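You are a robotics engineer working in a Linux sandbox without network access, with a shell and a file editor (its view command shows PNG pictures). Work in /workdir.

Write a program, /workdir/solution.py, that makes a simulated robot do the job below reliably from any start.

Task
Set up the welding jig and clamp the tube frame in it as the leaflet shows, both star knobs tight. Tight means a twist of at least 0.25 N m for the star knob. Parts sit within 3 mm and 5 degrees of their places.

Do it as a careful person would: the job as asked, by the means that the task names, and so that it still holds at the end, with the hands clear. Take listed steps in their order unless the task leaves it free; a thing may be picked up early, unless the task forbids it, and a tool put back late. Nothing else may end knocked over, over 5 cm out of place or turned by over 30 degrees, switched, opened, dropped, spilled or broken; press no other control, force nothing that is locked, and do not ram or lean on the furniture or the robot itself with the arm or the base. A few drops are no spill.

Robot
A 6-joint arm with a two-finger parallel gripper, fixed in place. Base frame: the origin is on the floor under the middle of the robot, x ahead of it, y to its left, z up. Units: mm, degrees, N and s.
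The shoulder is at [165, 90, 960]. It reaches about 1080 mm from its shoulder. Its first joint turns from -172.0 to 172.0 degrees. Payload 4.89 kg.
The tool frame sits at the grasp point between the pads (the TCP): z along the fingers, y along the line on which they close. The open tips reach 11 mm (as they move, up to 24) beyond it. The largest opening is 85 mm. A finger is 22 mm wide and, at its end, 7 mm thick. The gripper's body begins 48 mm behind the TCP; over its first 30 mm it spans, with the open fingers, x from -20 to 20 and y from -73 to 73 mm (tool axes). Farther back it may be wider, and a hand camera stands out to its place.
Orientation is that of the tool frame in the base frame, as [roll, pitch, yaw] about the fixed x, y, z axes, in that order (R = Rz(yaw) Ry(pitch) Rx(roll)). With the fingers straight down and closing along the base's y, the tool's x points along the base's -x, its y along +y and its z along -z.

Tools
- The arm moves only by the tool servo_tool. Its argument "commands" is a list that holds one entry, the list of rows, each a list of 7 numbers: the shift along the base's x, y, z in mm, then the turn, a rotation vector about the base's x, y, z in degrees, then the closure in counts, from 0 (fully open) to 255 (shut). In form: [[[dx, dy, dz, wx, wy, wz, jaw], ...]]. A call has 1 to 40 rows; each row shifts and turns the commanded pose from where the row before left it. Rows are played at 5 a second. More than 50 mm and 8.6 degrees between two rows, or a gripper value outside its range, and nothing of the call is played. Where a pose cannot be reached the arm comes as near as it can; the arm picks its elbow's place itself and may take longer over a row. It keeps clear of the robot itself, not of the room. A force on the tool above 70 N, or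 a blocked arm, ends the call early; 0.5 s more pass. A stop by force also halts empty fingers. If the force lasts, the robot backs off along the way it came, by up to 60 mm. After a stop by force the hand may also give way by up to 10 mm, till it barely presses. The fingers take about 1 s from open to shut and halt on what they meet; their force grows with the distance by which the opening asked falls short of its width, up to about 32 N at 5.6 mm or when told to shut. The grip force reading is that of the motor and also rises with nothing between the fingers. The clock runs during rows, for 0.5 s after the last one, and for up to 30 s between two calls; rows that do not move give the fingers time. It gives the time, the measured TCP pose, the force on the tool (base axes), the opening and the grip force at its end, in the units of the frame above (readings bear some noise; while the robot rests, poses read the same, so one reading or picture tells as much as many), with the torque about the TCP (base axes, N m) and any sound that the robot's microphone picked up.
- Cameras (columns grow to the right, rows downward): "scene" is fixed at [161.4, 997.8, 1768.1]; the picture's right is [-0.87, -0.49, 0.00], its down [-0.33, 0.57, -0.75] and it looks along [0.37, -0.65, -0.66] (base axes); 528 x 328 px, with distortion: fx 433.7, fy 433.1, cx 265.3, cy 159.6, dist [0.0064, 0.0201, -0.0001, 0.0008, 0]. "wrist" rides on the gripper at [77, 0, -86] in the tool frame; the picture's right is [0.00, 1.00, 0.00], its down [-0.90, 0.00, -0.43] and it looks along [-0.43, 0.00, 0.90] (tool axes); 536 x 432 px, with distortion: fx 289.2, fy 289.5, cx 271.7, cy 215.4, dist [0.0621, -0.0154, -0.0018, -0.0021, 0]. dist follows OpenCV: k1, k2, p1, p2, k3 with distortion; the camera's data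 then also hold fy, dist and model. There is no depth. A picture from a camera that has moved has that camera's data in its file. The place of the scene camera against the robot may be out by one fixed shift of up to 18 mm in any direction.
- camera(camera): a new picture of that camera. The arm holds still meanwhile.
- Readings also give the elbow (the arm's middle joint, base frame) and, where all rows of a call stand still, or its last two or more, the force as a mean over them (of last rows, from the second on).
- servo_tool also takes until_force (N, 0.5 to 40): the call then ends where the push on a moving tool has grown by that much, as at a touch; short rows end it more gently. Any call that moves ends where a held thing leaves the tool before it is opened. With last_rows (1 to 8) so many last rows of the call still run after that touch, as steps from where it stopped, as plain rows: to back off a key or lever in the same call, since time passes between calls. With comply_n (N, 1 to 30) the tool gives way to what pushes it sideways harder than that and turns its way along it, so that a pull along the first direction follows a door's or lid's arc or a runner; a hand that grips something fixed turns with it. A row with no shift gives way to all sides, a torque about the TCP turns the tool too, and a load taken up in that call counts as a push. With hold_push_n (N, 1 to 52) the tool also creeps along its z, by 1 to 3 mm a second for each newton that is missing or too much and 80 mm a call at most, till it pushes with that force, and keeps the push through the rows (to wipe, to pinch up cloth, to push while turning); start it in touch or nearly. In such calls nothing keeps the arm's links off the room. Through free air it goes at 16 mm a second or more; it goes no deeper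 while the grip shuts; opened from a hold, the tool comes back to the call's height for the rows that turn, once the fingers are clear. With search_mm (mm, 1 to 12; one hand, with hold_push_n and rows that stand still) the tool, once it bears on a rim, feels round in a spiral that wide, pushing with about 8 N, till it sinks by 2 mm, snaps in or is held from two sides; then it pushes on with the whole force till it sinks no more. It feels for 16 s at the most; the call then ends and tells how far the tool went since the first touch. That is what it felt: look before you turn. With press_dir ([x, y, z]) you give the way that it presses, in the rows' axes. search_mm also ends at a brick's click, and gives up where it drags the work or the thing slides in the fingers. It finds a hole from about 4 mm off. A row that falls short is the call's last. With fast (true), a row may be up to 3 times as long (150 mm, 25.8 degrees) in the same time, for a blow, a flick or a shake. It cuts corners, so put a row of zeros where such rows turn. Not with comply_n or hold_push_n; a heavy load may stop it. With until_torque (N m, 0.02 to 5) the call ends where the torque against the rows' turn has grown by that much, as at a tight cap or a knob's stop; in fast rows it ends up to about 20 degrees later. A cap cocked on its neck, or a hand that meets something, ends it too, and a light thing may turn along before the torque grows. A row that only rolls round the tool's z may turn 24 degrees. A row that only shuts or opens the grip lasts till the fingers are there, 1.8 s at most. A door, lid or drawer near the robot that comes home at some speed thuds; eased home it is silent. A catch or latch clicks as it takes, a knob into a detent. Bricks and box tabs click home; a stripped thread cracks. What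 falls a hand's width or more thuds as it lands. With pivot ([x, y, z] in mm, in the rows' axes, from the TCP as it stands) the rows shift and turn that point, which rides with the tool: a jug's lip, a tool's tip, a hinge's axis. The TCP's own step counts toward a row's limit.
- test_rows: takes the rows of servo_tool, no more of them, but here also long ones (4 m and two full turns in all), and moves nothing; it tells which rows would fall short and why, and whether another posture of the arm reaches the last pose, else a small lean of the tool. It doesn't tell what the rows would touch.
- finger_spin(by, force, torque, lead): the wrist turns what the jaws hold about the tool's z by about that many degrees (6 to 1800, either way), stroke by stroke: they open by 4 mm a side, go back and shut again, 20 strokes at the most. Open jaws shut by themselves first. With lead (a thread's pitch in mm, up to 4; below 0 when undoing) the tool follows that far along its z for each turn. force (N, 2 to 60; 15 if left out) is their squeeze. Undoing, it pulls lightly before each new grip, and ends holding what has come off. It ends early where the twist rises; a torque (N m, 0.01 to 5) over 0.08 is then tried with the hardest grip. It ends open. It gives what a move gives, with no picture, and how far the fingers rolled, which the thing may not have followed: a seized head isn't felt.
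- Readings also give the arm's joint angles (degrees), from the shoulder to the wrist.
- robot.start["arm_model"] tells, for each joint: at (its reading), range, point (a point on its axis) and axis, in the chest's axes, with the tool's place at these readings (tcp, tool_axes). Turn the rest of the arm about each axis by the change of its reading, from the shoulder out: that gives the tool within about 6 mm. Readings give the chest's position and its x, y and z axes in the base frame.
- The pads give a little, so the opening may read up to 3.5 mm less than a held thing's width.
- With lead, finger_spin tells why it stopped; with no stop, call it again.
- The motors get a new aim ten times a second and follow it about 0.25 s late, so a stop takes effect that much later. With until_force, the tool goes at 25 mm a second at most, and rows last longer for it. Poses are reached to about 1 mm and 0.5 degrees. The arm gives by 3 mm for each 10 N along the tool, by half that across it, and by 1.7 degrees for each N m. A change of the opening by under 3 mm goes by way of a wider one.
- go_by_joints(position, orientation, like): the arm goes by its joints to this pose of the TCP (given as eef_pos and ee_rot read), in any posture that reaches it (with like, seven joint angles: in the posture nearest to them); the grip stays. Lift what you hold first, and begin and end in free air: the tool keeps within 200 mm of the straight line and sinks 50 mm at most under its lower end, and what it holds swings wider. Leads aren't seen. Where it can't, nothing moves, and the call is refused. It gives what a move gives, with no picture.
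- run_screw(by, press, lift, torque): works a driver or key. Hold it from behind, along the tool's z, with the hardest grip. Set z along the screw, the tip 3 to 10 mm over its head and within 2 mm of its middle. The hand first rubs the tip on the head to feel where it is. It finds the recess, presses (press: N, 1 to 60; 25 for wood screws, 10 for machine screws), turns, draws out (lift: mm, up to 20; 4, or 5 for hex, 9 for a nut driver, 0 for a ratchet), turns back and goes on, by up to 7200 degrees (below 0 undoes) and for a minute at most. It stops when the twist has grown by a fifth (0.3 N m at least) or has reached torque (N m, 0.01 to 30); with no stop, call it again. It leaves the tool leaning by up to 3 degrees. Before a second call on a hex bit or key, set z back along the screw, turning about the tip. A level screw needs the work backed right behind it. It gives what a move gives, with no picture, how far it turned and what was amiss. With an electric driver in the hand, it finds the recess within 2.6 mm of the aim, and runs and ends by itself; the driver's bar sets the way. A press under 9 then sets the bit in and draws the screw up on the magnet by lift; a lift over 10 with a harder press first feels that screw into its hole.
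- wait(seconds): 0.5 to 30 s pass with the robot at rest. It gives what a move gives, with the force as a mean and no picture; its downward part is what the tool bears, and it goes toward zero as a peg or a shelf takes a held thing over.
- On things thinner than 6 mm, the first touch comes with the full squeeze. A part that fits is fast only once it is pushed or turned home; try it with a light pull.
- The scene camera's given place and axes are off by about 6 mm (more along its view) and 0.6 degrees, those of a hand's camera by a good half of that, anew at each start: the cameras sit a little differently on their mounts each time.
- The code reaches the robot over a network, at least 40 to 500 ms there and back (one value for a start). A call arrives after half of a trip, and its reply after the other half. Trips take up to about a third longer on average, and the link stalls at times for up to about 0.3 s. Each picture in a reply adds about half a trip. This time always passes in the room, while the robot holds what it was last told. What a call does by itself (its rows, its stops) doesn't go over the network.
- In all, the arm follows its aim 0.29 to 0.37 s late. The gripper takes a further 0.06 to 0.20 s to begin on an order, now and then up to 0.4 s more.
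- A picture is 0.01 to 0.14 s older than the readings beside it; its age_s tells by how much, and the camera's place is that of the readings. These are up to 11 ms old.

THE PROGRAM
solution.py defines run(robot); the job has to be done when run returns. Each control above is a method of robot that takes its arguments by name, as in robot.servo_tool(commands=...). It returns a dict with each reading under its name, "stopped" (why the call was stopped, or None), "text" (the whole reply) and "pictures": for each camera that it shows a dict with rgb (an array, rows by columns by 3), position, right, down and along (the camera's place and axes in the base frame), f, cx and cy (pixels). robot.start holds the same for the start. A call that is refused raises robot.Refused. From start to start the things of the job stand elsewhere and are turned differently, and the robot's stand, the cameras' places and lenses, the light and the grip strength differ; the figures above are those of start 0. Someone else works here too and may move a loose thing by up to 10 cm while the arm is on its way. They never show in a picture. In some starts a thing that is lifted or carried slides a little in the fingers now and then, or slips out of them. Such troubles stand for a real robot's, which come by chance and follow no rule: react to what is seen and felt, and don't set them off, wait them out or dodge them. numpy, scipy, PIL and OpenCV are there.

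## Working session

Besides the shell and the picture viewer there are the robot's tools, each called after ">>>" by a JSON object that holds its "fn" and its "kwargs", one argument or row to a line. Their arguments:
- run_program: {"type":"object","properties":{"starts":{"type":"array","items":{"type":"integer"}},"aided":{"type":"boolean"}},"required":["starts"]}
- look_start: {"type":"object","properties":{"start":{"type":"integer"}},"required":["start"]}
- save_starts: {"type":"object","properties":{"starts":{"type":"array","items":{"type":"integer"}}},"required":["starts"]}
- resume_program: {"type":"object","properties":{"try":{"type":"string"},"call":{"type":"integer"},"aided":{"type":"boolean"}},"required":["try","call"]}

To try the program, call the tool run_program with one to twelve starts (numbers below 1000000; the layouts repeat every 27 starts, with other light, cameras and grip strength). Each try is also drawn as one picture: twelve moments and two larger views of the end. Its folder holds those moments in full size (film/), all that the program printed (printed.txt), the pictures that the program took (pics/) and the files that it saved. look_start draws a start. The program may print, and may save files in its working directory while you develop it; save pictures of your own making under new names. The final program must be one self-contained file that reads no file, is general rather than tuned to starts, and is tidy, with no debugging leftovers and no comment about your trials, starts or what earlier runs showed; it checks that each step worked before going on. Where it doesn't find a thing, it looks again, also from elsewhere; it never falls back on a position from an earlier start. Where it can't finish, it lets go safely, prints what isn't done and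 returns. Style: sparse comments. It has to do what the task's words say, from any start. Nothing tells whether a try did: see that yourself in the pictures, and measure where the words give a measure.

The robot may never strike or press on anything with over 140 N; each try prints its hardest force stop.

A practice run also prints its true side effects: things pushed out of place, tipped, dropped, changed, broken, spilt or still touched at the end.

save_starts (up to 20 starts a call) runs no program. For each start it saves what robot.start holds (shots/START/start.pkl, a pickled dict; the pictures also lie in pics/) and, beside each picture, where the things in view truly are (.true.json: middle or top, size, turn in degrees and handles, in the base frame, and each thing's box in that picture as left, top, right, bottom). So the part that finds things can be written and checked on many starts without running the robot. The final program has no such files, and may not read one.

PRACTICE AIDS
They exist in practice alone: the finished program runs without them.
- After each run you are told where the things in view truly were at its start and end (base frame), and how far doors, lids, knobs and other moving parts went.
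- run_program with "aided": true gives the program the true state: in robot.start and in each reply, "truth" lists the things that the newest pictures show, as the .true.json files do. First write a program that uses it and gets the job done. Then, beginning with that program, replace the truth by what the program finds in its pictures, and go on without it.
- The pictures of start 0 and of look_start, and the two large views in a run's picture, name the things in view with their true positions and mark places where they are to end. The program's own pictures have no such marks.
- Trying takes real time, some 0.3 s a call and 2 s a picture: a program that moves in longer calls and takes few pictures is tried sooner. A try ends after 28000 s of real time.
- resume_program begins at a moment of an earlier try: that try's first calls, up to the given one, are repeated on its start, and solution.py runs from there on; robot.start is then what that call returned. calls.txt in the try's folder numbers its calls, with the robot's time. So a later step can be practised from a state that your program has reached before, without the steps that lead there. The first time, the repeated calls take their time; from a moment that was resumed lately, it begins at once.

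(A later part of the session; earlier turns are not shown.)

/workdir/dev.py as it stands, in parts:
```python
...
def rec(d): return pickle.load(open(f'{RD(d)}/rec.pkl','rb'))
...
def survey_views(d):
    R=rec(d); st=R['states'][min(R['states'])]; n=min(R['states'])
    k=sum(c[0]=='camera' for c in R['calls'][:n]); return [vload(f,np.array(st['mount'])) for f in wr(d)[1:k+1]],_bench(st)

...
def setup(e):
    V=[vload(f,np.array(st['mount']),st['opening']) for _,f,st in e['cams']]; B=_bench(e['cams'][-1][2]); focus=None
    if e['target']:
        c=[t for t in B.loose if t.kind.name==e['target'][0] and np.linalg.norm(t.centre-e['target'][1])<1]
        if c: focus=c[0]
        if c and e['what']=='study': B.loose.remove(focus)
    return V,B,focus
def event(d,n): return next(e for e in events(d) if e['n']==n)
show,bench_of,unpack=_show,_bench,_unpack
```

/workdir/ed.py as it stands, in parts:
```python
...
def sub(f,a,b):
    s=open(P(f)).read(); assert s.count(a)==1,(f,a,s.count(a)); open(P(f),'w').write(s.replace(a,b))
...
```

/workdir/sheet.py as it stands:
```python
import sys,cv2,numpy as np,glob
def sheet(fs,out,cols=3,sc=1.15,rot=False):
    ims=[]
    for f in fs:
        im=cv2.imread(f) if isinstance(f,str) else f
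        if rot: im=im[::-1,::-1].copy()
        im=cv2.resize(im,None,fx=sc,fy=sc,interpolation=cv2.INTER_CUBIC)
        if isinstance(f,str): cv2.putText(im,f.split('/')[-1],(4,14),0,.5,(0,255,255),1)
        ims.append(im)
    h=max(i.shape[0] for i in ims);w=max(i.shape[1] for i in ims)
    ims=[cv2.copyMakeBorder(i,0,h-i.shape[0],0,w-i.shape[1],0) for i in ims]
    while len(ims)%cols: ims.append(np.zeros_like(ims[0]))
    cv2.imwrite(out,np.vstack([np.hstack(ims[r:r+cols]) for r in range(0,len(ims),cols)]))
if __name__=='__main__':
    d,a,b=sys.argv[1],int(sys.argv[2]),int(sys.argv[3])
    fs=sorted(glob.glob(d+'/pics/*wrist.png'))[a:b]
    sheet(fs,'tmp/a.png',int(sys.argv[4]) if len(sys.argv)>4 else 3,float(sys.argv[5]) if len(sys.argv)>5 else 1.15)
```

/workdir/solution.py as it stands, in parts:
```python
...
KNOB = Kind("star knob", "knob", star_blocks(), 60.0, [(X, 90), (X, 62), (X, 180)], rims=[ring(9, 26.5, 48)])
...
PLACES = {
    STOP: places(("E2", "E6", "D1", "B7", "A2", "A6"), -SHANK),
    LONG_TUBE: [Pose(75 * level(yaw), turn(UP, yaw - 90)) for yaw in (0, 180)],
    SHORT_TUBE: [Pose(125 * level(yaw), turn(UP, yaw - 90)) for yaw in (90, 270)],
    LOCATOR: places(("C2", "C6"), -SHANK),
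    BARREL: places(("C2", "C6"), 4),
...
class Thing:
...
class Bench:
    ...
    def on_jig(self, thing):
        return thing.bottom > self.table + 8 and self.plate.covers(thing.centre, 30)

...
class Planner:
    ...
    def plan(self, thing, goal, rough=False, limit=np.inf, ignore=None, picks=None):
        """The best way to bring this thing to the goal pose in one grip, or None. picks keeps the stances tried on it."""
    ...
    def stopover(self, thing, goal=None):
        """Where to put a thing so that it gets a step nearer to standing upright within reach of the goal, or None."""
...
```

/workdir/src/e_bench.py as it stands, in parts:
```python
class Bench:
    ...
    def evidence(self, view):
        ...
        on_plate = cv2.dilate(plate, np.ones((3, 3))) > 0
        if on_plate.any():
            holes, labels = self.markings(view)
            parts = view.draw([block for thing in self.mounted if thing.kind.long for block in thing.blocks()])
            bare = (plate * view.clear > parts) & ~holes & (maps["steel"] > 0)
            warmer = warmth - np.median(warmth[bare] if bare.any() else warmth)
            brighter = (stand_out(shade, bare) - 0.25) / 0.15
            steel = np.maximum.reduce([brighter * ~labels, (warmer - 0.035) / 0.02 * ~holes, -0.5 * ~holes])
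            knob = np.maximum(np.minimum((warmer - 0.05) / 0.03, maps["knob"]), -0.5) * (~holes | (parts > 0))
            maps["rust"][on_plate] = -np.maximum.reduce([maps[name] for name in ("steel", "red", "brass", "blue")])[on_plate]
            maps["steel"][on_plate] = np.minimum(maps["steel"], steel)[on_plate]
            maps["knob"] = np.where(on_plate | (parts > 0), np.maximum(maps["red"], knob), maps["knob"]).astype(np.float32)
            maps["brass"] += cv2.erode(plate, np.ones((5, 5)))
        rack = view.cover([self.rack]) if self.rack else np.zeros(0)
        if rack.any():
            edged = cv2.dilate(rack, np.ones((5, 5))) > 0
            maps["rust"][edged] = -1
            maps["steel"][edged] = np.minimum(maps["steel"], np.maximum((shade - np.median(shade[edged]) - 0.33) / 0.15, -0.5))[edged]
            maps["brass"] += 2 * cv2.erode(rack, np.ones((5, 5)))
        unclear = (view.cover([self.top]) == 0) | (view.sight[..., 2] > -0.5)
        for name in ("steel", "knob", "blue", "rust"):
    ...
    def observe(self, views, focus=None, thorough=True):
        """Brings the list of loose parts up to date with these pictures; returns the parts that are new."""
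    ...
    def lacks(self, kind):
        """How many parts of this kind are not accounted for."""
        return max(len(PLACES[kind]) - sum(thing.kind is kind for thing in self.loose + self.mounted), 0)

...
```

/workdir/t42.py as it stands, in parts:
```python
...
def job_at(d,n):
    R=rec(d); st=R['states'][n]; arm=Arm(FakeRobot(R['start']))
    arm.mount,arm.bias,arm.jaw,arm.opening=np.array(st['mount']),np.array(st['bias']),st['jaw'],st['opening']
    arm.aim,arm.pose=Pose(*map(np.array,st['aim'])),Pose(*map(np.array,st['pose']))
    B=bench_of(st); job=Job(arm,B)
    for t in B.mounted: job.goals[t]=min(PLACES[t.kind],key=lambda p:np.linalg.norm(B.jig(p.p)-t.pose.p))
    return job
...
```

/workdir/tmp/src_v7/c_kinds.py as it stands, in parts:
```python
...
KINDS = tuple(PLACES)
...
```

```bash
cd /workdir && python - <<'EOF'
from ed import *
sub('e_bench.py','''            knob = np.maximum(np.minimum((warmer - 0.05) / 0.03, maps["knob"]), -0.5) * (~holes | (parts > 0))
''','''            inner, outer = cv2.erode(plate | parts, np.ones((7, 7))) * (~holes | parts), cv2.dilate(plate | parts, np.ones((5, 5)))
            knob = np.maximum(np.minimum((warmer - 0.05) / 0.03, maps["knob"]), -0.5) * inner
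''')
sub('e_bench.py','''            maps["knob"] = np.where(on_plate | (parts > 0), np.maximum(maps["red"], knob), maps["knob"]).astype(np.float32)
''','''            maps["knob"][outer > 0] = np.maximum(maps["red"], knob)[outer > 0]
''')
EOF
./par.sh "021_start118:533,544,694,700,591" "021_start118:565,710,799,898,612"; grep -l "star knob has left\|star knob is no longer\|missed the star" runs/02*/log.txt; cat src/o_survey.py
```

```text
118 533 sea 1 3s [star knob@[670,-38,810]ax[-0.0,-0.0,-1.0]q0.62]  | was []
118 544 sea 5 13s [star knob@[670,-38,810]ax[0.0,0.0,-1.0]q0.68]  | was []
118 591 sea 11 4s [star knob@[670,-38,810]ax[0.0,-0.0,-1.0]q0.72]  | was []
118 694 sea 1 3s [star knob@[670,-38,810]ax[0.0,-0.0,-1.0]q0.65]  | was [star knob@[670,-38,810]ax[0.0,-0.0,-1.0]q0.66]
118 700 stu 3 3s [star knob@[670,-38,810]ax[0.0,-0.0,-1.0]q0.69]  | was []
118 565 sea 10 20s [star knob@[670,-38,810]ax[0.0,-0.0,-1.0]q0.65]  | was []
118 612 sea 10 31s [star knob@[670,-38,810]ax[-0.0,0.0,-1.0]q0.78]  | was [star knob@[640,-232,780]ax[-0.01,-0.88,-0.47]~q0.62]
118 710 sea 5 19s [star knob@[670,-38,810]ax[-0.0,0.0,-1.0]q0.69]  | was []
118 799 sea 1 4s [star knob@[670,-38,810]ax[0.0,0.0,-1.0]q0.62]  | was []
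118 898 sea 1 1s [star knob@[670,-38,810]ax[0.0,-0.0,-1.0]q0.70]  | was []
runs/021_start115/log.txt
runs/021_start118/log.txt


PLATE_LEVEL = 772.0
# Spots on the plate, with the camera's turn, pitch and distance, from which the plate and the camera are measured.
MEASURING_VIEWS = ((60, -110, -150, 10, 220), (0, -110, -80, 45, 235), (-70, 0, -10, 5, 200), (0, 110, 60, 45, 235),
                   (60, 110, 130, 10, 220), (60, 0, -10, 50, 380))
SURVEY_SPOTS = ((150, 0), (130, 260), (130, 500), (-90, 480), (-90, 240), (-130, 0), (-100, -240), (-100, -480),
                (130, -500), (130, -260))


def sight_plate(arm):
    """The plate's rough pose, and a picture that shows all of it."""
    for azimuth in (0, 40, -40, 20, -20, 60, -60):
        view = arm.look_from(Pose(arm.base * [1, 1, 0] + 600 * level(azimuth) + (PLATE_LEVEL + 380) * UP, tool_axes(azimuth)))
        found = find_plate(view, PLATE_LEVEL)
        for _ in range(3):
            pose = found and camera_pose(found[0].p, 370, heading(found[0].R[:, 0]), 8)
            if not pose or not arm.reaches(pose):
                break
            view = arm.look_from(pose)
            found = find_plate(view, found[0].p[2])
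            if found and found[2]:
                return found[0], view
    raise Trouble("the jig's plate is nowhere to be seen")


def measure_jig(arm):
    """The plate's exact pose. The same pictures tell how the camera sits on the hand."""
    for _ in range(2):
        jig, view = sight_plate(arm)
        views = [view] + [arm.look_from(camera_pose(jig([x, y, 0]), distance, arm.facing(jig.p) + yaw, pitch))
                          for x, y, yaw, pitch, distance in MEASURING_VIEWS]
        jig, mount, counts, misfit = calibrate(views, jig, arm.mount)
        if sum(counts) > 60 and misfit < 0.5:
            arm.mount = mount
            arm.rebase(views[-1].tool.p - arm.pose.p)
            return jig
    raise Trouble("the plate's holes could not be measured")


def survey_pose(arm, jig, roomy, target, distance, swing, steepest):
    """A pose, well short of the leaflet or else roomy, from which the camera sees this spot of the bench."""
    yaw = heading(jig.R[:, 0])
    yaw += wrap(arm.facing(target) - yaw) / 2
    for share, pitch in itertools.product((1, 0.5), range(steepest, 57, 6)):
        pose = camera_pose(target, distance, yaw + share * swing, pitch)
        if arm.reaches(pose) and (jig.inverse()(pose.p)[0] < 150 or roomy(pose)):
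            return pose
    return None


def survey(arm, jig, go, roomy, spots, distance, swing=0.0, steepest=8):
    """Pictures of these spots of the bench top, which are given in the jig's frame."""
    poses = [survey_pose(arm, jig, roomy, jig([x, y, -PLATE_HEIGHT]), distance, swing, steepest) for x, y in spots]
    return [arm.look_from(pose, go) for pose in poses if pose]


def explore(arm):
    """Measures the jig and maps what stands and lies round it."""
    jig = measure_jig(arm)
    ahead = arm.look_from(Pose(jig([50, 0, 270]), tool_axes(heading(jig.R[:, 0]), 30)))
    views = survey(arm, jig, arm.go, lambda pose: False, SURVEY_SPOTS, 390)
    bench = Bench(jig, np.median([wood_tone(view) for view in views], 0))
    bench.leaflet = bench.find_leaflet(ahead)
    for rack in Finder(bench, views).find([RACK])[:1]:
        bench.rack = rack
        bench.solids.append(rack)
    bench.observe(views, thorough=False)
    if any(map(bench.lacks, KINDS)):
        bench.observe(views)
    return bench
```

```bash
cd /workdir && cat t42.py | head -30; cat > t60.py <<'EOF'
from dev import *
import sys
for d in sys.argv[1:]:
    V,B=survey_views(d); old=list(B.loose); B.loose=[]; t=time.time()
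    B.observe(V[-10:],thorough=False); l1=[k.name for k in KINDS if B.lacks(k)]
    if l1: B.observe(V[-10:])
    err=max(min([np.linalg.norm(a.centre-b.centre) for b in old if b.kind is a.kind] or [99]) for a in B.loose)
    print(d,len(old),len(B.loose),l1,round(err,1),f'{time.time()-t:.0f}s',flush=True)
EOF
export OMP_NUM_THREADS=1; (timeout 550 python t60.py 021_start11{2,3,4,5,6,7} &  timeout 550 python t60.py 021_start11{8,9} 021_start12{0,1,2,3}; wait)
```

```text
# offline: what would advance() do at a state?
from dev import *
import sys
class FakeRobot:
    Refused=Exception
    def __init__(s,start): s.start=start
def job_at(d,n):
    R=rec(d); st=R['states'][n]; arm=Arm(FakeRobot(R['start']))
    arm.mount,arm.bias,arm.jaw,arm.opening=np.array(st['mount']),np.array(st['bias']),st['jaw'],st['opening']
    arm.aim,arm.pose=Pose(*map(np.array,st['aim'])),Pose(*map(np.array,st['pose']))
    B=bench_of(st); job=Job(arm,B)
    for t in B.mounted: job.goals[t]=min(PLACES[t.kind],key=lambda p:np.linalg.norm(B.jig(p.p)-t.pose.p))
    return job
if __name__=='__main__':
  for a in sys.argv[1:]:
    d,n=a.split(':'); job=job_at(d,int(n)); B,P=job.bench,job.planner
    strays=[t for t in B.loose if B.on_jig(t)]; print(a,show(strays),'local',[B.jig.inverse()(t.centre).round(0) for t in strays])
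    for k in range(12):
        t0=time.time(); done=[]
        job.shift=lambda thing,place: done.append(('shift',show(thing),show(Thing(thing.kind,place)),show(P.plan(thing,place,True))))
        def take_off(thing):
            print('  take_off',show(thing),show(P.correction(thing,thing.pose))); job.forget(thing)
        job.take_off=take_off
        job.drag=lambda thing: done.append(('drag',show(thing),show(P.dragging(thing) or 'None')))
        try: job.advance()
        except Trouble as e: print('  !',e)
        print('  ',done,round(time.time()-t0,1),'s')
        if done: break
021_start118 20 20 [] 0.0 10s
021_start112 20 20 [] 0.0 12s
021_start119 20 20 [] 0.0 10s
021_start113 20 20 [] 0.0 9s
021_start120 20 20 [] 0.1 10s
021_start114 20 20 [] 0.0 11s
021_start121 20 20 [] 0.0 11s
021_start115 20 20 [] 0.0 10s
021_start122 20 20 [] 0.0 12s
021_start116 20 20 [] 0.1 13s
021_start123 20 20 [] 0.0 14s
021_start117 20 20 [] 0.0 13s
```

```bash
cd /workdir && cat > t61.py <<'EOF'
from t42 import *
d='021_start118'
R=rec(d); print([n for n in R['states'] if n>505][:8])
n=[n for n in R['states'] if n>530][0]
job=job_at(d,n); B,P=job.bench,job.planner
V,B2,f=setup(event(d,700)); k=B2.observe(V)[0]
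B.loose=[t for t in B.loose if not B.on_jig(t)]+[k]
goal=B.jig@PLACES[KNOB][0]
for i in range(5):
    t0=time.time()
    if P.plan(k,goal,limit=6): print('mountable'); break
    place=P.stopover(k,goal if i else None)
    print(show(k),'->',place and show(Thing(KNOB,place)),place and show(P.plan(k,place,True)),round(time.time()-t0,1))
    if not place: break
    k.pose=place
EOF
timeout 500 python t61.py; python build.py dev; python lint.py solution.py | grep -v "unused local" | head
```

```text
[507, 514, 619, 621, 623, 625, 628, 630]
star knob@[670.7, -38.3, 810.4]ax[0.0, -0.0, -1.0]q0.69 -> star knob@[699.9, 230.0, 758.4]ax[0.87, 0.5, 0.0] plan(c11.6 t45,45 w37 o51,45) 8.1
star knob@[699.9, 230.0, 758.4]ax[0.87, 0.5, 0.0]q0.69 -> star knob@[719.9, 330.0, 753.4] plan(c7.9 t30,60 w37 o51,45) 0.2
mountable
UNDEFINED self top 462
unused global _b64
stored, never read drop_in
long 2114 246
long 2122 207
long 2124 166
long 2125 151
long 2132 207
long 2135 261
long 2151 142
```

>>> {"fn": "run_program", "kwargs": {
  "starts": [124,125,126,127,128,129,130,131,132,133,134,135]
}}

```text
start 124: the program ran to its end; ended at 1588 s after 657 calls; force stops 0; side effects: none; picture: runs/022_start124/film.png
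truly, at the start (base frame, mm): stop pin middle [531.0, -362.0, 766.0], turned -66.0 degrees; stop pin middle [767.0, -359.0, 766.0], turned 16.0 degrees; stop pin middle [822.0, -243.0, 766.0], turned 175.0 degrees; stop pin middle [755.0, -506.0, 766.0], turned 11.0 degrees; stop pin middle [632.0, -438.0, 766.0], turned 63.0 degrees; stop pin middle [878.0, -89.0, 766.0], turned -104.0 degrees; long frame tube middle [752.0, 221.0, 752.0], turned -2.0 degrees; short frame tube middle [762.0, 371.0, 752.0], turned -3.0 degrees; locating pin middle [608.0, -484.0, 773.0], turned -147.0 degrees; hinge barrel middle [847.0, -199.0, 751.0], turned 178.0 degrees; bridge clamp middle [702.0, -295.0, 746.0], turned -2.0 degrees; thick washer middle [626.0, -532.0, 745.0], turned -41.0 degrees; long frame tube middle [738.0, 302.0, 752.0], turned 0.0 degrees; short frame tube middle [588.0, 536.0, 752.0], turned 127.0 degrees; locating pin middle [801.0, -304.0, 773.0], turned 90.0 degrees; hinge barrel middle [537.0, -459.0, 751.0], turned -71.0 degrees
truly, at the end (base frame, mm): stop pin middle [600.0, -100.0, 776.0], turned -96.0 degrees; stop pin middle [750.0, 150.0, 776.0], turned 46.0 degrees; stop pin middle [800.0, -100.0, 776.0], turned -170.0 degrees; stop pin middle [600.0, 100.0, 776.0], turned 56.0 degrees; stop pin middle [650.0, -150.0, 776.0], turned 108.0 degrees; stop pin middle [800.0, 100.0, 776.0], turned -88.0 degrees; long frame tube middle [624.0, 0.0, 784.0], turned 90.0 degrees; short frame tube middle [700.0, 126.0, 784.0], turned 0.0 degrees; locating pin middle [700.0, -100.0, 783.0], turned 169.0 degrees; hinge barrel middle [700.0, -99.0, 786.0], turned -126.0 degrees; bridge clamp middle [700.0, 51.0, 803.0], turned 90.0 degrees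; thick washer middle [700.0, -50.0, 814.0], turned 4.0 degrees; long frame tube middle [775.0, 0.0, 784.0], turned -90.0 degrees; short frame tube middle [700.0, -125.0, 784.0], turned -180.0 degrees; locating pin middle [700.0, 100.0, 783.0], turned -149.0 degrees; hinge barrel middle [700.0, 101.0, 786.0], turned 77.0 degrees
The frame is clamped in the jig and both knobs are tight.
calls 657 cpu 105

start 125: the program ran to its end; ended at 1404 s after 620 calls; force stops 0; side effects: none; picture: runs/022_start125/film.png
truly, at the start (base frame, mm): stop pin middle [600.0, -100.0, 766.0], turned -124.0 degrees; stop pin middle [1005.0, -350.0, 766.0], turned 77.0 degrees; stop pin middle [590.0, -155.0, 766.0], turned 119.0 degrees; stop pin middle [642.0, -550.0, 766.0], turned 29.0 degrees; stop pin middle [945.0, -407.0, 766.0], turned -131.0 degrees; stop pin middle [942.0, -333.0, 766.0], turned -10.0 degrees; long frame tube middle [740.0, 178.0, 752.0], turned -5.0 degrees; short frame tube middle [695.0, 237.0, 752.0], turned -180.0 degrees; locating pin middle [754.0, -283.0, 750.0], turned -9.0 degrees; hinge barrel middle [573.0, -241.0, 751.0], turned -14.0 degrees; bridge clamp middle [721.0, -486.0, 746.0], turned -10.0 degrees; thick washer middle [570.0, -330.0, 745.0], turned 84.0 degrees; long frame tube middle [954.0, 359.0, 752.0], turned 135.0 degrees; short frame tube middle [570.0, 207.0, 752.0], turned 91.0 degrees; locating pin middle [732.0, -320.0, 773.0], turned 34.0 degrees; hinge barrel middle [873.0, -336.0, 751.0], turned -1.0 degrees
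truly, at the end (base frame, mm): stop pin middle [850.0, 50.0, 776.0], turned -123.0 degrees; stop pin middle [650.0, -150.0, 776.0], turned 92.0 degrees; stop pin middle [850.0, -150.0, 776.0], turned 137.0 degrees; stop pin middle [800.0, 100.0, 776.0], turned 90.0 degrees; stop pin middle [650.0, 50.0, 776.0], turned -100.0 degrees; stop pin middle [700.0, -200.0, 776.0], turned 21.0 degrees; long frame tube middle [825.0, -50.0, 784.0], turned -90.0 degrees; short frame tube middle [750.0, -175.0, 784.0], turned 180.0 degrees; locating pin middle [750.0, -150.0, 783.0], turned -56.0 degrees; hinge barrel middle [750.0, 51.0, 786.0], turned 122.0 degrees; bridge clamp middle [749.0, -100.0, 803.0], turned 90.0 degrees; thick washer middle [750.0, -100.0, 814.0], turned 85.0 degrees; long frame tube middle [675.0, -49.0, 784.0], turned 90.0 degrees; short frame tube middle [751.0, 76.0, 784.0], turned 0.0 degrees; locating pin middle [750.0, 50.0, 783.0], turned 153.0 degrees; hinge barrel middle [750.0, -149.0, 786.0], turned -61.0 degrees
The frame is clamped in the jig and both knobs are tight.
calls 620 cpu 77

start 126: the program ran to its end; ended at 1389 s after 584 calls; force stops 0; side effects: none; picture: runs/022_start126/film.png
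truly, at the start (base frame, mm): stop pin middle [568.0, -444.0, 766.0], turned 177.0 degrees; stop pin middle [480.0, -480.0, 766.0], turned 13.0 degrees; stop pin middle [535.0, -515.0, 766.0], turned -171.0 degrees; stop pin middle [499.0, -188.0, 766.0], turned 27.0 degrees; stop pin middle [857.0, -228.0, 766.0], turned -136.0 degrees; stop pin middle [471.0, -312.0, 766.0], turned -35.0 degrees; long frame tube middle [618.0, 240.0, 752.0], turned -3.0 degrees; short frame tube middle [591.0, 314.0, 752.0], turned 176.0 degrees; locating pin middle [656.0, -476.0, 773.0], turned 47.0 degrees; hinge barrel middle [642.0, -421.0, 751.0], turned 11.0 degrees; bridge clamp middle [633.0, -310.0, 746.0], turned 0.0 degrees; thick washer middle [829.0, -52.0, 745.0], turned -66.0 degrees; long frame tube middle [833.0, 313.0, 752.0], turned 9.0 degrees; short frame tube middle [607.0, 532.0, 752.0], turned 147.0 degrees; locating pin middle [720.0, -267.0, 773.0], turned 86.0 degrees; hinge barrel middle [759.0, -309.0, 751.0], turned 4.0 degrees
truly, at the end (base frame, mm): stop pin middle [550.0, -100.0, 776.0], turned -138.0 degrees; stop pin middle [600.0, -150.0, 776.0], turned 46.0 degrees; stop pin middle [550.0, 100.0, 776.0], turned -109.0 degrees; stop pin middle [750.0, -100.0, 776.0], turned 12.0 degrees; stop pin middle [750.0, 100.0, 776.0], turned -104.0 degrees; stop pin middle [700.0, 150.0, 776.0], turned -20.0 degrees; long frame tube middle [726.0, 0.0, 784.0], turned -90.0 degrees; short frame tube middle [651.0, -125.0, 784.0], turned 180.0 degrees; locating pin middle [650.0, -100.0, 783.0], turned 1.0 degrees; hinge barrel middle [651.0, -100.0, 786.0], turned -19.0 degrees; bridge clamp middle [650.0, 51.0, 803.0], turned 90.0 degrees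; thick washer middle [650.0, 50.0, 814.0], turned -66.0 degrees; long frame tube middle [575.0, 0.0, 784.0], turned 90.0 degrees; short frame tube middle [651.0, 125.0, 784.0], turned 0.0 degrees; locating pin middle [650.0, 100.0, 783.0], turned -154.0 degrees; hinge barrel middle [650.0, 100.0, 786.0], turned 124.0 degrees
The frame is clamped in the jig and both knobs are tight.
calls 584 cpu 54

start 127: the program ran to its end; ended at 1835 s after 821 calls; force stops 0; side effects: none; picture: runs/022_start127/film.png
truly, at the start (base frame, mm): stop pin middle [836.0, -365.0, 766.0], turned 164.0 degrees; stop pin middle [538.0, 90.0, 766.0], turned 21.0 degrees; stop pin middle [810.0, -236.0, 766.0], turned -123.0 degrees; stop pin middle [745.0, -277.0, 766.0], turned -173.0 degrees; stop pin middle [898.0, -282.0, 766.0], turned 63.0 degrees; stop pin middle [780.0, -350.0, 766.0], turned -51.0 degrees; long frame tube middle [814.0, 216.0, 752.0], turned -6.0 degrees; short frame tube middle [709.0, 392.0, 752.0], turned -167.0 degrees; locating pin middle [503.0, -281.0, 773.0], turned -165.0 degrees; hinge barrel middle [878.0, -208.0, 751.0], turned -78.0 degrees; bridge clamp middle [692.0, -297.0, 746.0], turned 179.0 degrees; thick washer middle [778.0, -443.0, 745.0], turned 147.0 degrees; long frame tube middle [731.0, 308.0, 752.0], turned -1.0 degrees; short frame tube middle [966.0, 372.0, 752.0], turned 98.0 degrees; locating pin middle [599.0, -503.0, 773.0], turned -115.0 degrees; hinge barrel middle [520.0, -337.0, 751.0], turned 97.0 degrees
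truly, at the end (base frame, mm): stop pin middle [600.0, -100.0, 776.0], turned 163.0 degrees; stop pin middle [800.0, 100.0, 776.0], turned 20.0 degrees; stop pin middle [800.0, -100.0, 776.0], turned -108.0 degrees; stop pin middle [750.0, 150.0, 776.0], turned -146.0 degrees; stop pin middle [600.0, 100.0, 776.0], turned 93.0 degrees; stop pin middle [650.0, -150.0, 776.0], turned -49.0 degrees; long frame tube middle [625.0, 0.0, 784.0], turned 90.0 degrees; short frame tube middle [700.0, 126.0, 784.0], turned 0.0 degrees; locating pin middle [700.0, 100.0, 783.0], turned -33.0 degrees; hinge barrel middle [701.0, 100.0, 786.0], turned 43.0 degrees; bridge clamp middle [700.0, 51.0, 803.0], turned -90.0 degrees; thick washer middle [701.0, 50.0, 814.0], turned -168.0 degrees; long frame tube middle [775.0, 0.0, 784.0], turned -90.0 degrees; short frame tube middle [701.0, -125.0, 784.0], turned 180.0 degrees; locating pin middle [700.0, -100.0, 783.0], turned -146.0 degrees; hinge barrel middle [701.0, -100.0, 786.0], turned 37.0 degrees
The frame is clamped in the jig and both knobs are tight.
calls 821 cpu 147

start 128: the program ran to its end; ended at 1218 s after 562 calls; force stops 0; side effects: none; picture: runs/022_start128/film.png
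truly, at the start (base frame, mm): stop pin middle [631.0, -450.0, 766.0], turned -178.0 degrees; stop pin middle [788.0, -482.0, 766.0], turned 166.0 degrees; stop pin middle [742.0, -190.0, 770.0], turned -111.0 degrees; stop pin middle [807.0, -232.0, 766.0], turned 119.0 degrees; stop pin middle [710.0, -456.0, 766.0], turned 38.0 degrees; stop pin middle [972.0, -183.0, 766.0], turned 123.0 degrees; long frame tube middle [820.0, 223.0, 752.0], turned -3.0 degrees; short frame tube middle [775.0, 402.0, 752.0], turned 155.0 degrees; locating pin middle [572.0, -482.0, 773.0], turned -144.0 degrees; hinge barrel middle [590.0, -96.0, 751.0], turned -75.0 degrees; bridge clamp middle [742.0, -312.0, 746.0], turned 3.0 degrees; thick washer middle [567.0, -372.0, 745.0], turned -135.0 degrees; long frame tube middle [751.0, 296.0, 752.0], turned 4.0 degrees; short frame tube middle [729.0, 535.0, 752.0], turned 2.0 degrees; locating pin middle [787.0, -301.0, 773.0], turned -95.0 degrees; hinge barrel middle [774.0, -553.0, 751.0], turned -60.0 degrees
truly, at the end (base frame, mm): stop pin middle [700.0, -150.0, 776.0], turned -148.0 degrees; stop pin middle [800.0, 150.0, 776.0], turned -147.0 degrees; stop pin middle [650.0, 100.0, 776.0], turned -21.0 degrees; stop pin middle [850.0, 100.0, 776.0], turned 148.0 degrees; stop pin middle [850.0, -100.0, 776.0], turned 68.0 degrees; stop pin middle [650.0, -100.0, 776.0], turned 124.0 degrees; long frame tube middle [675.0, 0.0, 784.0], turned 90.0 degrees; short frame tube middle [750.0, -126.0, 784.0], turned 180.0 degrees; locating pin middle [750.0, -100.0, 783.0], turned -173.0 degrees; hinge barrel middle [751.0, 100.0, 786.0], turned 45.0 degrees; bridge clamp middle [750.0, 51.0, 803.0], turned 90.0 degrees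; thick washer middle [750.0, 49.0, 814.0], turned -120.0 degrees; long frame tube middle [825.0, 0.0, 784.0], turned -90.0 degrees; short frame tube middle [750.0, 126.0, 784.0], turned 0.0 degrees; locating pin middle [750.0, 100.0, 783.0], turned 25.0 degrees; hinge barrel middle [750.0, -100.0, 786.0], turned -104.0 degrees
The frame is clamped in the jig and both knobs are tight.
calls 562 cpu 41

start 129: the program ran to its end; ended at 2017 s after 862 calls; force stops 0; side effects: none; picture: runs/022_start129/film.png
truly, at the start (base frame, mm): stop pin middle [445.0, -568.0, 766.0], turned -115.0 degrees; stop pin middle [150.0, -504.0, 766.0], turned 121.0 degrees; stop pin middle [267.0, -662.0, 766.0], turned 64.0 degrees; stop pin middle [196.0, -409.0, 766.0], turned 80.0 degrees; stop pin middle [506.0, -127.0, 766.0], turned -141.0 degrees; stop pin middle [398.0, -210.0, 766.0], turned -59.0 degrees; long frame tube middle [741.0, -54.0, 752.0], turned -42.0 degrees; short frame tube middle [807.0, 57.0, 752.0], turned 135.0 degrees; locating pin middle [512.0, -476.0, 773.0], turned -5.0 degrees; hinge barrel middle [532.0, -564.0, 751.0], turned -110.0 degrees; bridge clamp middle [360.0, -456.0, 746.0], turned -48.0 degrees; thick washer middle [473.0, -521.0, 745.0], turned 4.0 degrees; long frame tube middle [857.0, -78.0, 752.0], turned 136.0 degrees; short frame tube middle [918.0, 135.0, 752.0], turned -130.0 degrees; locating pin middle [361.0, -582.0, 773.0], turned -62.0 degrees; hinge barrel middle [475.0, -449.0, 751.0], turned 128.0 degrees
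truly, at the end (base frame, mm): stop pin middle [601.0, -389.0, 776.0], turned -100.0 degrees; stop pin middle [459.0, -318.0, 776.0], turned 153.0 degrees; stop pin middle [459.0, -247.0, 776.0], turned 110.0 degrees; stop pin middle [601.0, -106.0, 776.0], turned 97.0 degrees; stop pin middle [742.0, -248.0, 776.0], turned -138.0 degrees; stop pin middle [743.0, -176.0, 776.0], turned -42.0 degrees; long frame tube middle [548.0, -194.0, 784.0], turned 45.0 degrees; short frame tube middle [690.0, -159.0, 784.0], turned -45.0 degrees; locating pin middle [530.0, -318.0, 783.0], turned -78.0 degrees; hinge barrel middle [672.0, -176.0, 786.0], turned -5.0 degrees; bridge clamp middle [565.0, -282.0, 803.0], turned -135.0 degrees; thick washer middle [566.0, -282.0, 814.0], turned 19.0 degrees; long frame tube middle [654.0, -300.0, 784.0], turned -135.0 degrees; short frame tube middle [512.0, -337.0, 784.0], turned 134.0 degrees; locating pin middle [672.0, -176.0, 783.0], turned 57.0 degrees; hinge barrel middle [530.0, -318.0, 786.0], turned -141.0 degrees
The frame is clamped in the jig and both knobs are tight.
calls 862 cpu 103

start 130: the program ran to its end; ended at 1414 s after 564 calls; force stops 0; side effects: none; picture: runs/022_start130/film.png
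truly, at the start (base frame, mm): stop pin middle [733.0, 203.0, 766.0], turned -15.0 degrees; stop pin middle [665.0, -2.0, 752.0], turned -138.0 degrees; stop pin middle [812.0, 130.0, 766.0], turned 74.0 degrees; stop pin middle [779.0, 20.0, 766.0], turned -152.0 degrees; stop pin middle [567.0, 531.0, 766.0], turned 86.0 degrees; stop pin middle [337.0, 202.0, 766.0], turned 176.0 degrees; long frame tube middle [242.0, 569.0, 752.0], turned 34.0 degrees; short frame tube middle [78.0, 610.0, 752.0], turned 30.0 degrees; locating pin middle [539.0, -21.0, 773.0], turned -75.0 degrees; hinge barrel middle [432.0, 166.0, 751.0], turned -107.0 degrees; bridge clamp middle [663.0, 182.0, 746.0], turned 57.0 degrees; thick washer middle [632.0, 362.0, 745.0], turned 165.0 degrees; long frame tube middle [163.0, 601.0, 752.0], turned 44.0 degrees; short frame tube middle [-29.0, 716.0, 752.0], turned 22.0 degrees; locating pin middle [723.0, -12.0, 773.0], turned -30.0 degrees; hinge barrel middle [690.0, 22.0, 751.0], turned -44.0 degrees
truly, at the end (base frame, mm): stop pin middle [530.0, 389.0, 776.0], turned 15.0 degrees; stop pin middle [388.0, 247.0, 776.0], turned -116.0 degrees; stop pin middle [318.0, 530.0, 776.0], turned 119.0 degrees; stop pin middle [460.0, 248.0, 776.0], turned -122.0 degrees; stop pin middle [389.0, 531.0, 776.0], turned 101.0 degrees; stop pin middle [247.0, 389.0, 776.0], turned -152.0 degrees; long frame tube middle [335.0, 336.0, 784.0], turned 135.0 degrees; short frame tube middle [300.0, 478.0, 784.0], turned 45.0 degrees; locating pin middle [318.0, 460.0, 783.0], turned 75.0 degrees; hinge barrel middle [318.0, 460.0, 786.0], turned -92.0 degrees; bridge clamp middle [354.0, 424.0, 803.0], turned 134.0 degrees; thick washer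 middle [353.0, 425.0, 814.0], turned -165.0 degrees; long frame tube middle [442.0, 442.0, 784.0], turned -45.0 degrees; short frame tube middle [477.0, 301.0, 784.0], turned -135.0 degrees; locating pin middle [460.0, 318.0, 783.0], turned -60.0 degrees; hinge barrel middle [460.0, 318.0, 786.0], turned -74.0 degrees
The frame is clamped in the jig and both knobs are tight.
calls 564 cpu 55

start 131: the program ran to its end; ended at 1413 s after 592 calls; force stops 0; side effects: none; picture: runs/022_start131/film.png
truly, at the start (base frame, mm): stop pin middle [598.0, -155.0, 766.0], turned 39.0 degrees; stop pin middle [998.0, -362.0, 766.0], turned -168.0 degrees; stop pin middle [901.0, -513.0, 766.0], turned -163.0 degrees; stop pin middle [643.0, -540.0, 766.0], turned -110.0 degrees; stop pin middle [846.0, -289.0, 766.0], turned -16.0 degrees; stop pin middle [916.0, -239.0, 766.0], turned -143.0 degrees; long frame tube middle [706.0, 189.0, 752.0], turned -2.0 degrees; short frame tube middle [695.0, 394.0, 752.0], turned 169.0 degrees; locating pin middle [941.0, -293.0, 773.0], turned 74.0 degrees; hinge barrel middle [743.0, -420.0, 751.0], turned -135.0 degrees; bridge clamp middle [840.0, -556.0, 746.0], turned 179.0 degrees; thick washer middle [773.0, -285.0, 745.0], turned -107.0 degrees; long frame tube middle [713.0, 286.0, 752.0], turned -6.0 degrees; short frame tube middle [731.0, 508.0, 752.0], turned -5.0 degrees; locating pin middle [593.0, -218.0, 773.0], turned 46.0 degrees; hinge barrel middle [938.0, -169.0, 751.0], turned -161.0 degrees
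truly, at the end (base frame, mm): stop pin middle [800.0, 100.0, 776.0], turned 55.0 degrees; stop pin middle [650.0, -150.0, 776.0], turned -153.0 degrees; stop pin middle [650.0, 50.0, 776.0], turned -118.0 degrees; stop pin middle [700.0, -200.0, 776.0], turned -93.0 degrees; stop pin middle [850.0, -150.0, 776.0], turned -1.0 degrees; stop pin middle [850.0, 50.0, 776.0], turned -120.0 degrees; long frame tube middle [825.0, -50.0, 784.0], turned -90.0 degrees; short frame tube middle [750.0, -176.0, 784.0], turned 180.0 degrees; locating pin middle [750.0, -150.0, 783.0], turned 13.0 degrees; hinge barrel middle [750.0, -150.0, 786.0], turned 180.0 degrees; bridge clamp middle [751.0, -100.0, 803.0], turned -90.0 degrees; thick washer middle [750.0, -1.0, 814.0], turned -92.0 degrees; long frame tube middle [675.0, -50.0, 784.0], turned 90.0 degrees; short frame tube middle [749.0, 75.0, 784.0], turned 0.0 degrees; locating pin middle [750.0, 50.0, 783.0], turned 165.0 degrees; hinge barrel middle [750.0, 51.0, 786.0], turned -57.0 degrees
The frame is clamped in the jig and both knobs are tight.
calls 592 cpu 64

start 132: the program ran to its end; ended at 1338 s after 529 calls; force stops 0; side effects: none; picture: runs/022_start132/film.png
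truly, at the start (base frame, mm): stop pin middle [689.0, -138.0, 766.0], turned 12.0 degrees; stop pin middle [600.0, -61.0, 766.0], turned -98.0 degrees; stop pin middle [566.0, -254.0, 766.0], turned -4.0 degrees; stop pin middle [942.0, -290.0, 766.0], turned -62.0 degrees; stop pin middle [576.0, -123.0, 766.0], turned -47.0 degrees; stop pin middle [861.0, -446.0, 766.0], turned 20.0 degrees; long frame tube middle [708.0, 292.0, 752.0], turned -2.0 degrees; short frame tube middle [657.0, 436.0, 752.0], turned -174.0 degrees; locating pin middle [711.0, -406.0, 773.0], turned -131.0 degrees; hinge barrel middle [841.0, -193.0, 751.0], turned 100.0 degrees; bridge clamp middle [744.0, -260.0, 746.0], turned 1.0 degrees; thick washer middle [664.0, -490.0, 745.0], turned -18.0 degrees; long frame tube middle [741.0, 359.0, 752.0], turned -2.0 degrees; short frame tube middle [776.0, 575.0, 752.0], turned -88.0 degrees; locating pin middle [886.0, -172.0, 773.0], turned -136.0 degrees; hinge barrel middle [875.0, -348.0, 751.0], turned 18.0 degrees
truly, at the end (base frame, mm): stop pin middle [700.0, -100.0, 776.0], turned 87.0 degrees; stop pin middle [800.0, 200.0, 776.0], turned -98.0 degrees; stop pin middle [850.0, -50.0, 776.0], turned 11.0 degrees; stop pin middle [650.0, -50.0, 776.0], turned -47.0 degrees; stop pin middle [850.0, 150.0, 776.0], turned -16.0 degrees; stop pin middle [650.0, 150.0, 776.0], turned 50.0 degrees; long frame tube middle [826.0, 50.0, 784.0], turned -90.0 degrees; short frame tube middle [750.0, 176.0, 784.0], turned 0.0 degrees; locating pin middle [750.0, -50.0, 783.0], turned -176.0 degrees; hinge barrel middle [750.0, 150.0, 786.0], turned -139.0 degrees; bridge clamp middle [750.0, 0.0, 803.0], turned 90.0 degrees;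 thick washer middle [750.0, 0.0, 814.0], turned 12.0 degrees; long frame tube middle [675.0, 50.0, 784.0], turned 90.0 degrees; short frame tube middle [750.0, -75.0, 784.0], turned 180.0 degrees; locating pin middle [750.0, 150.0, 783.0], turned -32.0 degrees; hinge barrel middle [751.0, -50.0, 786.0], turned -42.0 degrees
The frame is clamped in the jig and both knobs are tight.
calls 529 cpu 47

start 133: the program ran to its end; ended at 1193 s after 488 calls; force stops 0; side effects: none; picture: runs/022_start133/film.png
truly, at the start (base frame, mm): stop pin middle [958.0, -470.0, 766.0], turned -171.0 degrees; stop pin middle [577.0, -63.0, 766.0], turned 122.0 degrees; stop pin middle [602.0, -209.0, 766.0], turned 133.0 degrees; stop pin middle [881.0, -383.0, 766.0], turned 163.0 degrees; stop pin middle [566.0, -363.0, 766.0], turned 157.0 degrees; stop pin middle [881.0, -323.0, 766.0], turned -113.0 degrees; long frame tube middle [852.0, 201.0, 752.0], turned -177.0 degrees; short frame tube middle [679.0, 358.0, 752.0], turned 178.0 degrees; locating pin middle [618.0, -577.0, 773.0], turned -107.0 degrees; hinge barrel middle [680.0, -566.0, 751.0], turned -161.0 degrees; bridge clamp middle [729.0, -348.0, 746.0], turned 3.0 degrees; thick washer middle [814.0, -500.0, 745.0], turned -72.0 degrees; long frame tube middle [750.0, 250.0, 752.0], turned 1.0 degrees; short frame tube middle [858.0, 426.0, 752.0], turned 81.0 degrees; locating pin middle [579.0, -411.0, 773.0], turned 46.0 degrees; hinge barrel middle [659.0, -237.0, 751.0], turned -5.0 degrees
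truly, at the end (base frame, mm): stop pin middle [650.0, -150.0, 776.0], turned -141.0 degrees; stop pin middle [850.0, 50.0, 776.0], turned 137.0 degrees; stop pin middle [800.0, 100.0, 776.0], turned 133.0 degrees; stop pin middle [650.0, 50.0, 776.0], turned 177.0 degrees; stop pin middle [700.0, -200.0, 776.0], turned 157.0 degrees; stop pin middle [850.0, -150.0, 776.0], turned -99.0 degrees; long frame tube middle [675.0, -51.0, 784.0], turned 90.0 degrees; short frame tube middle [750.0, -175.0, 784.0], turned -180.0 degrees; locating pin middle [750.0, -150.0, 783.0], turned -137.0 degrees; hinge barrel middle [750.0, -150.0, 786.0], turned 153.0 degrees; bridge clamp middle [751.0, -100.0, 803.0], turned 90.0 degrees; thick washer middle [751.0, -100.0, 814.0], turned -43.0 degrees; long frame tube middle [825.0, -50.0, 784.0], turned -90.0 degrees; short frame tube middle [750.0, 75.0, 784.0], turned 0.0 degrees; locating pin middle [750.0, 50.0, 783.0], turned -178.0 degrees; hinge barrel middle [750.0, 50.0, 786.0], turned -5.0 degrees
The frame is clamped in the jig and both knobs are tight.
calls 488 cpu 54

start 134: the program ran to its end; ended at 1534 s after 596 calls; force stops 0; side effects: none; picture: runs/022_start134/film.png
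truly, at the start (base frame, mm): stop pin middle [691.0, -57.0, 766.0], turned 23.0 degrees; stop pin middle [390.0, 26.0, 766.0], turned -39.0 degrees; stop pin middle [788.0, -229.0, 766.0], turned -97.0 degrees; stop pin middle [711.0, 15.0, 766.0], turned 146.0 degrees; stop pin middle [547.0, -330.0, 766.0], turned 30.0 degrees; stop pin middle [384.0, -90.0, 766.0], turned -95.0 degrees; long frame tube middle [591.0, 340.0, 752.0], turned -6.0 degrees; short frame tube middle [401.0, 390.0, 752.0], turned -86.0 degrees; locating pin middle [833.0, -265.0, 773.0], turned -100.0 degrees; hinge barrel middle [557.0, -109.0, 751.0], turned -156.0 degrees; bridge clamp middle [603.0, -396.0, 746.0], turned 95.0 degrees; thick washer middle [760.0, -170.0, 745.0], turned -170.0 degrees; long frame tube middle [718.0, 486.0, 752.0], turned 15.0 degrees; short frame tube middle [612.0, 600.0, 752.0], turned 25.0 degrees; locating pin middle [684.0, -229.0, 773.0], turned -16.0 degrees; hinge barrel middle [724.0, 82.0, 751.0], turned 162.0 degrees
truly, at the end (base frame, mm): stop pin middle [600.0, 250.0, 776.0], turned 38.0 degrees; stop pin middle [450.0, 200.0, 776.0], turned -24.0 degrees; stop pin middle [650.0, 0.0, 776.0], turned -82.0 degrees; stop pin middle [650.0, 200.0, 776.0], turned -166.0 degrees; stop pin middle [500.0, -50.0, 776.0], turned 50.0 degrees; stop pin middle [450.0, 0.0, 776.0], turned -53.0 degrees; long frame tube middle [625.0, 100.0, 784.0], turned -90.0 degrees; short frame tube middle [550.0, -25.0, 784.0], turned 180.0 degrees; locating pin middle [550.0, 0.0, 783.0], turned -160.0 degrees; hinge barrel middle [551.0, 0.0, 786.0], turned 24.0 degrees; bridge clamp middle [550.0, 49.0, 803.0], turned 90.0 degrees; thick washer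 middle [550.0, 149.0, 814.0], turned -140.0 degrees; long frame tube middle [475.0, 100.0, 784.0], turned 90.0 degrees; short frame tube middle [550.0, 226.0, 784.0], turned 0.0 degrees; locating pin middle [550.0, 200.0, 783.0], turned 102.0 degrees; hinge barrel middle [549.0, 201.0, 786.0], turned -105.0 degrees
The frame is clamped in the jig and both knobs are tight.
calls 596 cpu 52

start 135: the program ran to its end; ended at 1482 s after 641 calls; force stops 0; side effects: none; picture: runs/022_start135/film.png
truly, at the start (base frame, mm): stop pin middle [918.0, -246.0, 766.0], turned -56.0 degrees; stop pin middle [576.0, -258.0, 766.0], turned 142.0 degrees; stop pin middle [595.0, -517.0, 766.0], turned -72.0 degrees; stop pin middle [926.0, -174.0, 766.0], turned 36.0 degrees; stop pin middle [878.0, -416.0, 766.0], turned 169.0 degrees; stop pin middle [573.0, -446.0, 766.0], turned -100.0 degrees; long frame tube middle [738.0, 236.0, 752.0], turned -3.0 degrees; short frame tube middle [736.0, 364.0, 752.0], turned 178.0 degrees; locating pin middle [593.0, -140.0, 773.0], turned 41.0 degrees; hinge barrel middle [825.0, -397.0, 751.0], turned 34.0 degrees; bridge clamp middle [731.0, -299.0, 746.0], turned 3.0 degrees; thick washer middle [842.0, -474.0, 745.0], turned 114.0 degrees; long frame tube middle [709.0, 298.0, 752.0], turned 0.0 degrees; short frame tube middle [777.0, 523.0, 752.0], turned 119.0 degrees; locating pin middle [941.0, -352.0, 773.0], turned 96.0 degrees; hinge barrel middle [752.0, -469.0, 751.0], turned -152.0 degrees
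truly, at the end (base frame, mm): stop pin middle [850.0, -100.0, 776.0], turned -41.0 degrees; stop pin middle [800.0, 150.0, 776.0], turned 143.0 degrees; stop pin middle [650.0, 100.0, 776.0], turned -11.0 degrees; stop pin middle [850.0, 100.0, 776.0], turned 55.0 degrees; stop pin middle [650.0, -100.0, 776.0], turned -177.0 degrees; stop pin middle [700.0, -151.0, 776.0], turned -82.0 degrees; long frame tube middle [675.0, 0.0, 784.0], turned 90.0 degrees; short frame tube middle [750.0, -126.0, 784.0], turned 180.0 degrees; locating pin middle [750.0, 100.0, 783.0], turned 161.0 degrees; hinge barrel middle [750.0, -99.0, 786.0], turned 33.0 degrees; bridge clamp middle [751.0, -50.0, 803.0], turned 90.0 degrees; thick washer middle [749.0, 50.0, 814.0], turned 159.0 degrees; long frame tube middle [825.0, 0.0, 784.0], turned -90.0 degrees; short frame tube middle [750.0, 125.0, 784.0], turned 0.0 degrees; locating pin middle [750.0, -100.0, 783.0], turned 36.0 degrees; hinge barrel middle [749.0, 99.0, 786.0], turned -17.0 degrees
The frame is clamped in the jig and both knobs are tight.
calls 641 cpu 55
```

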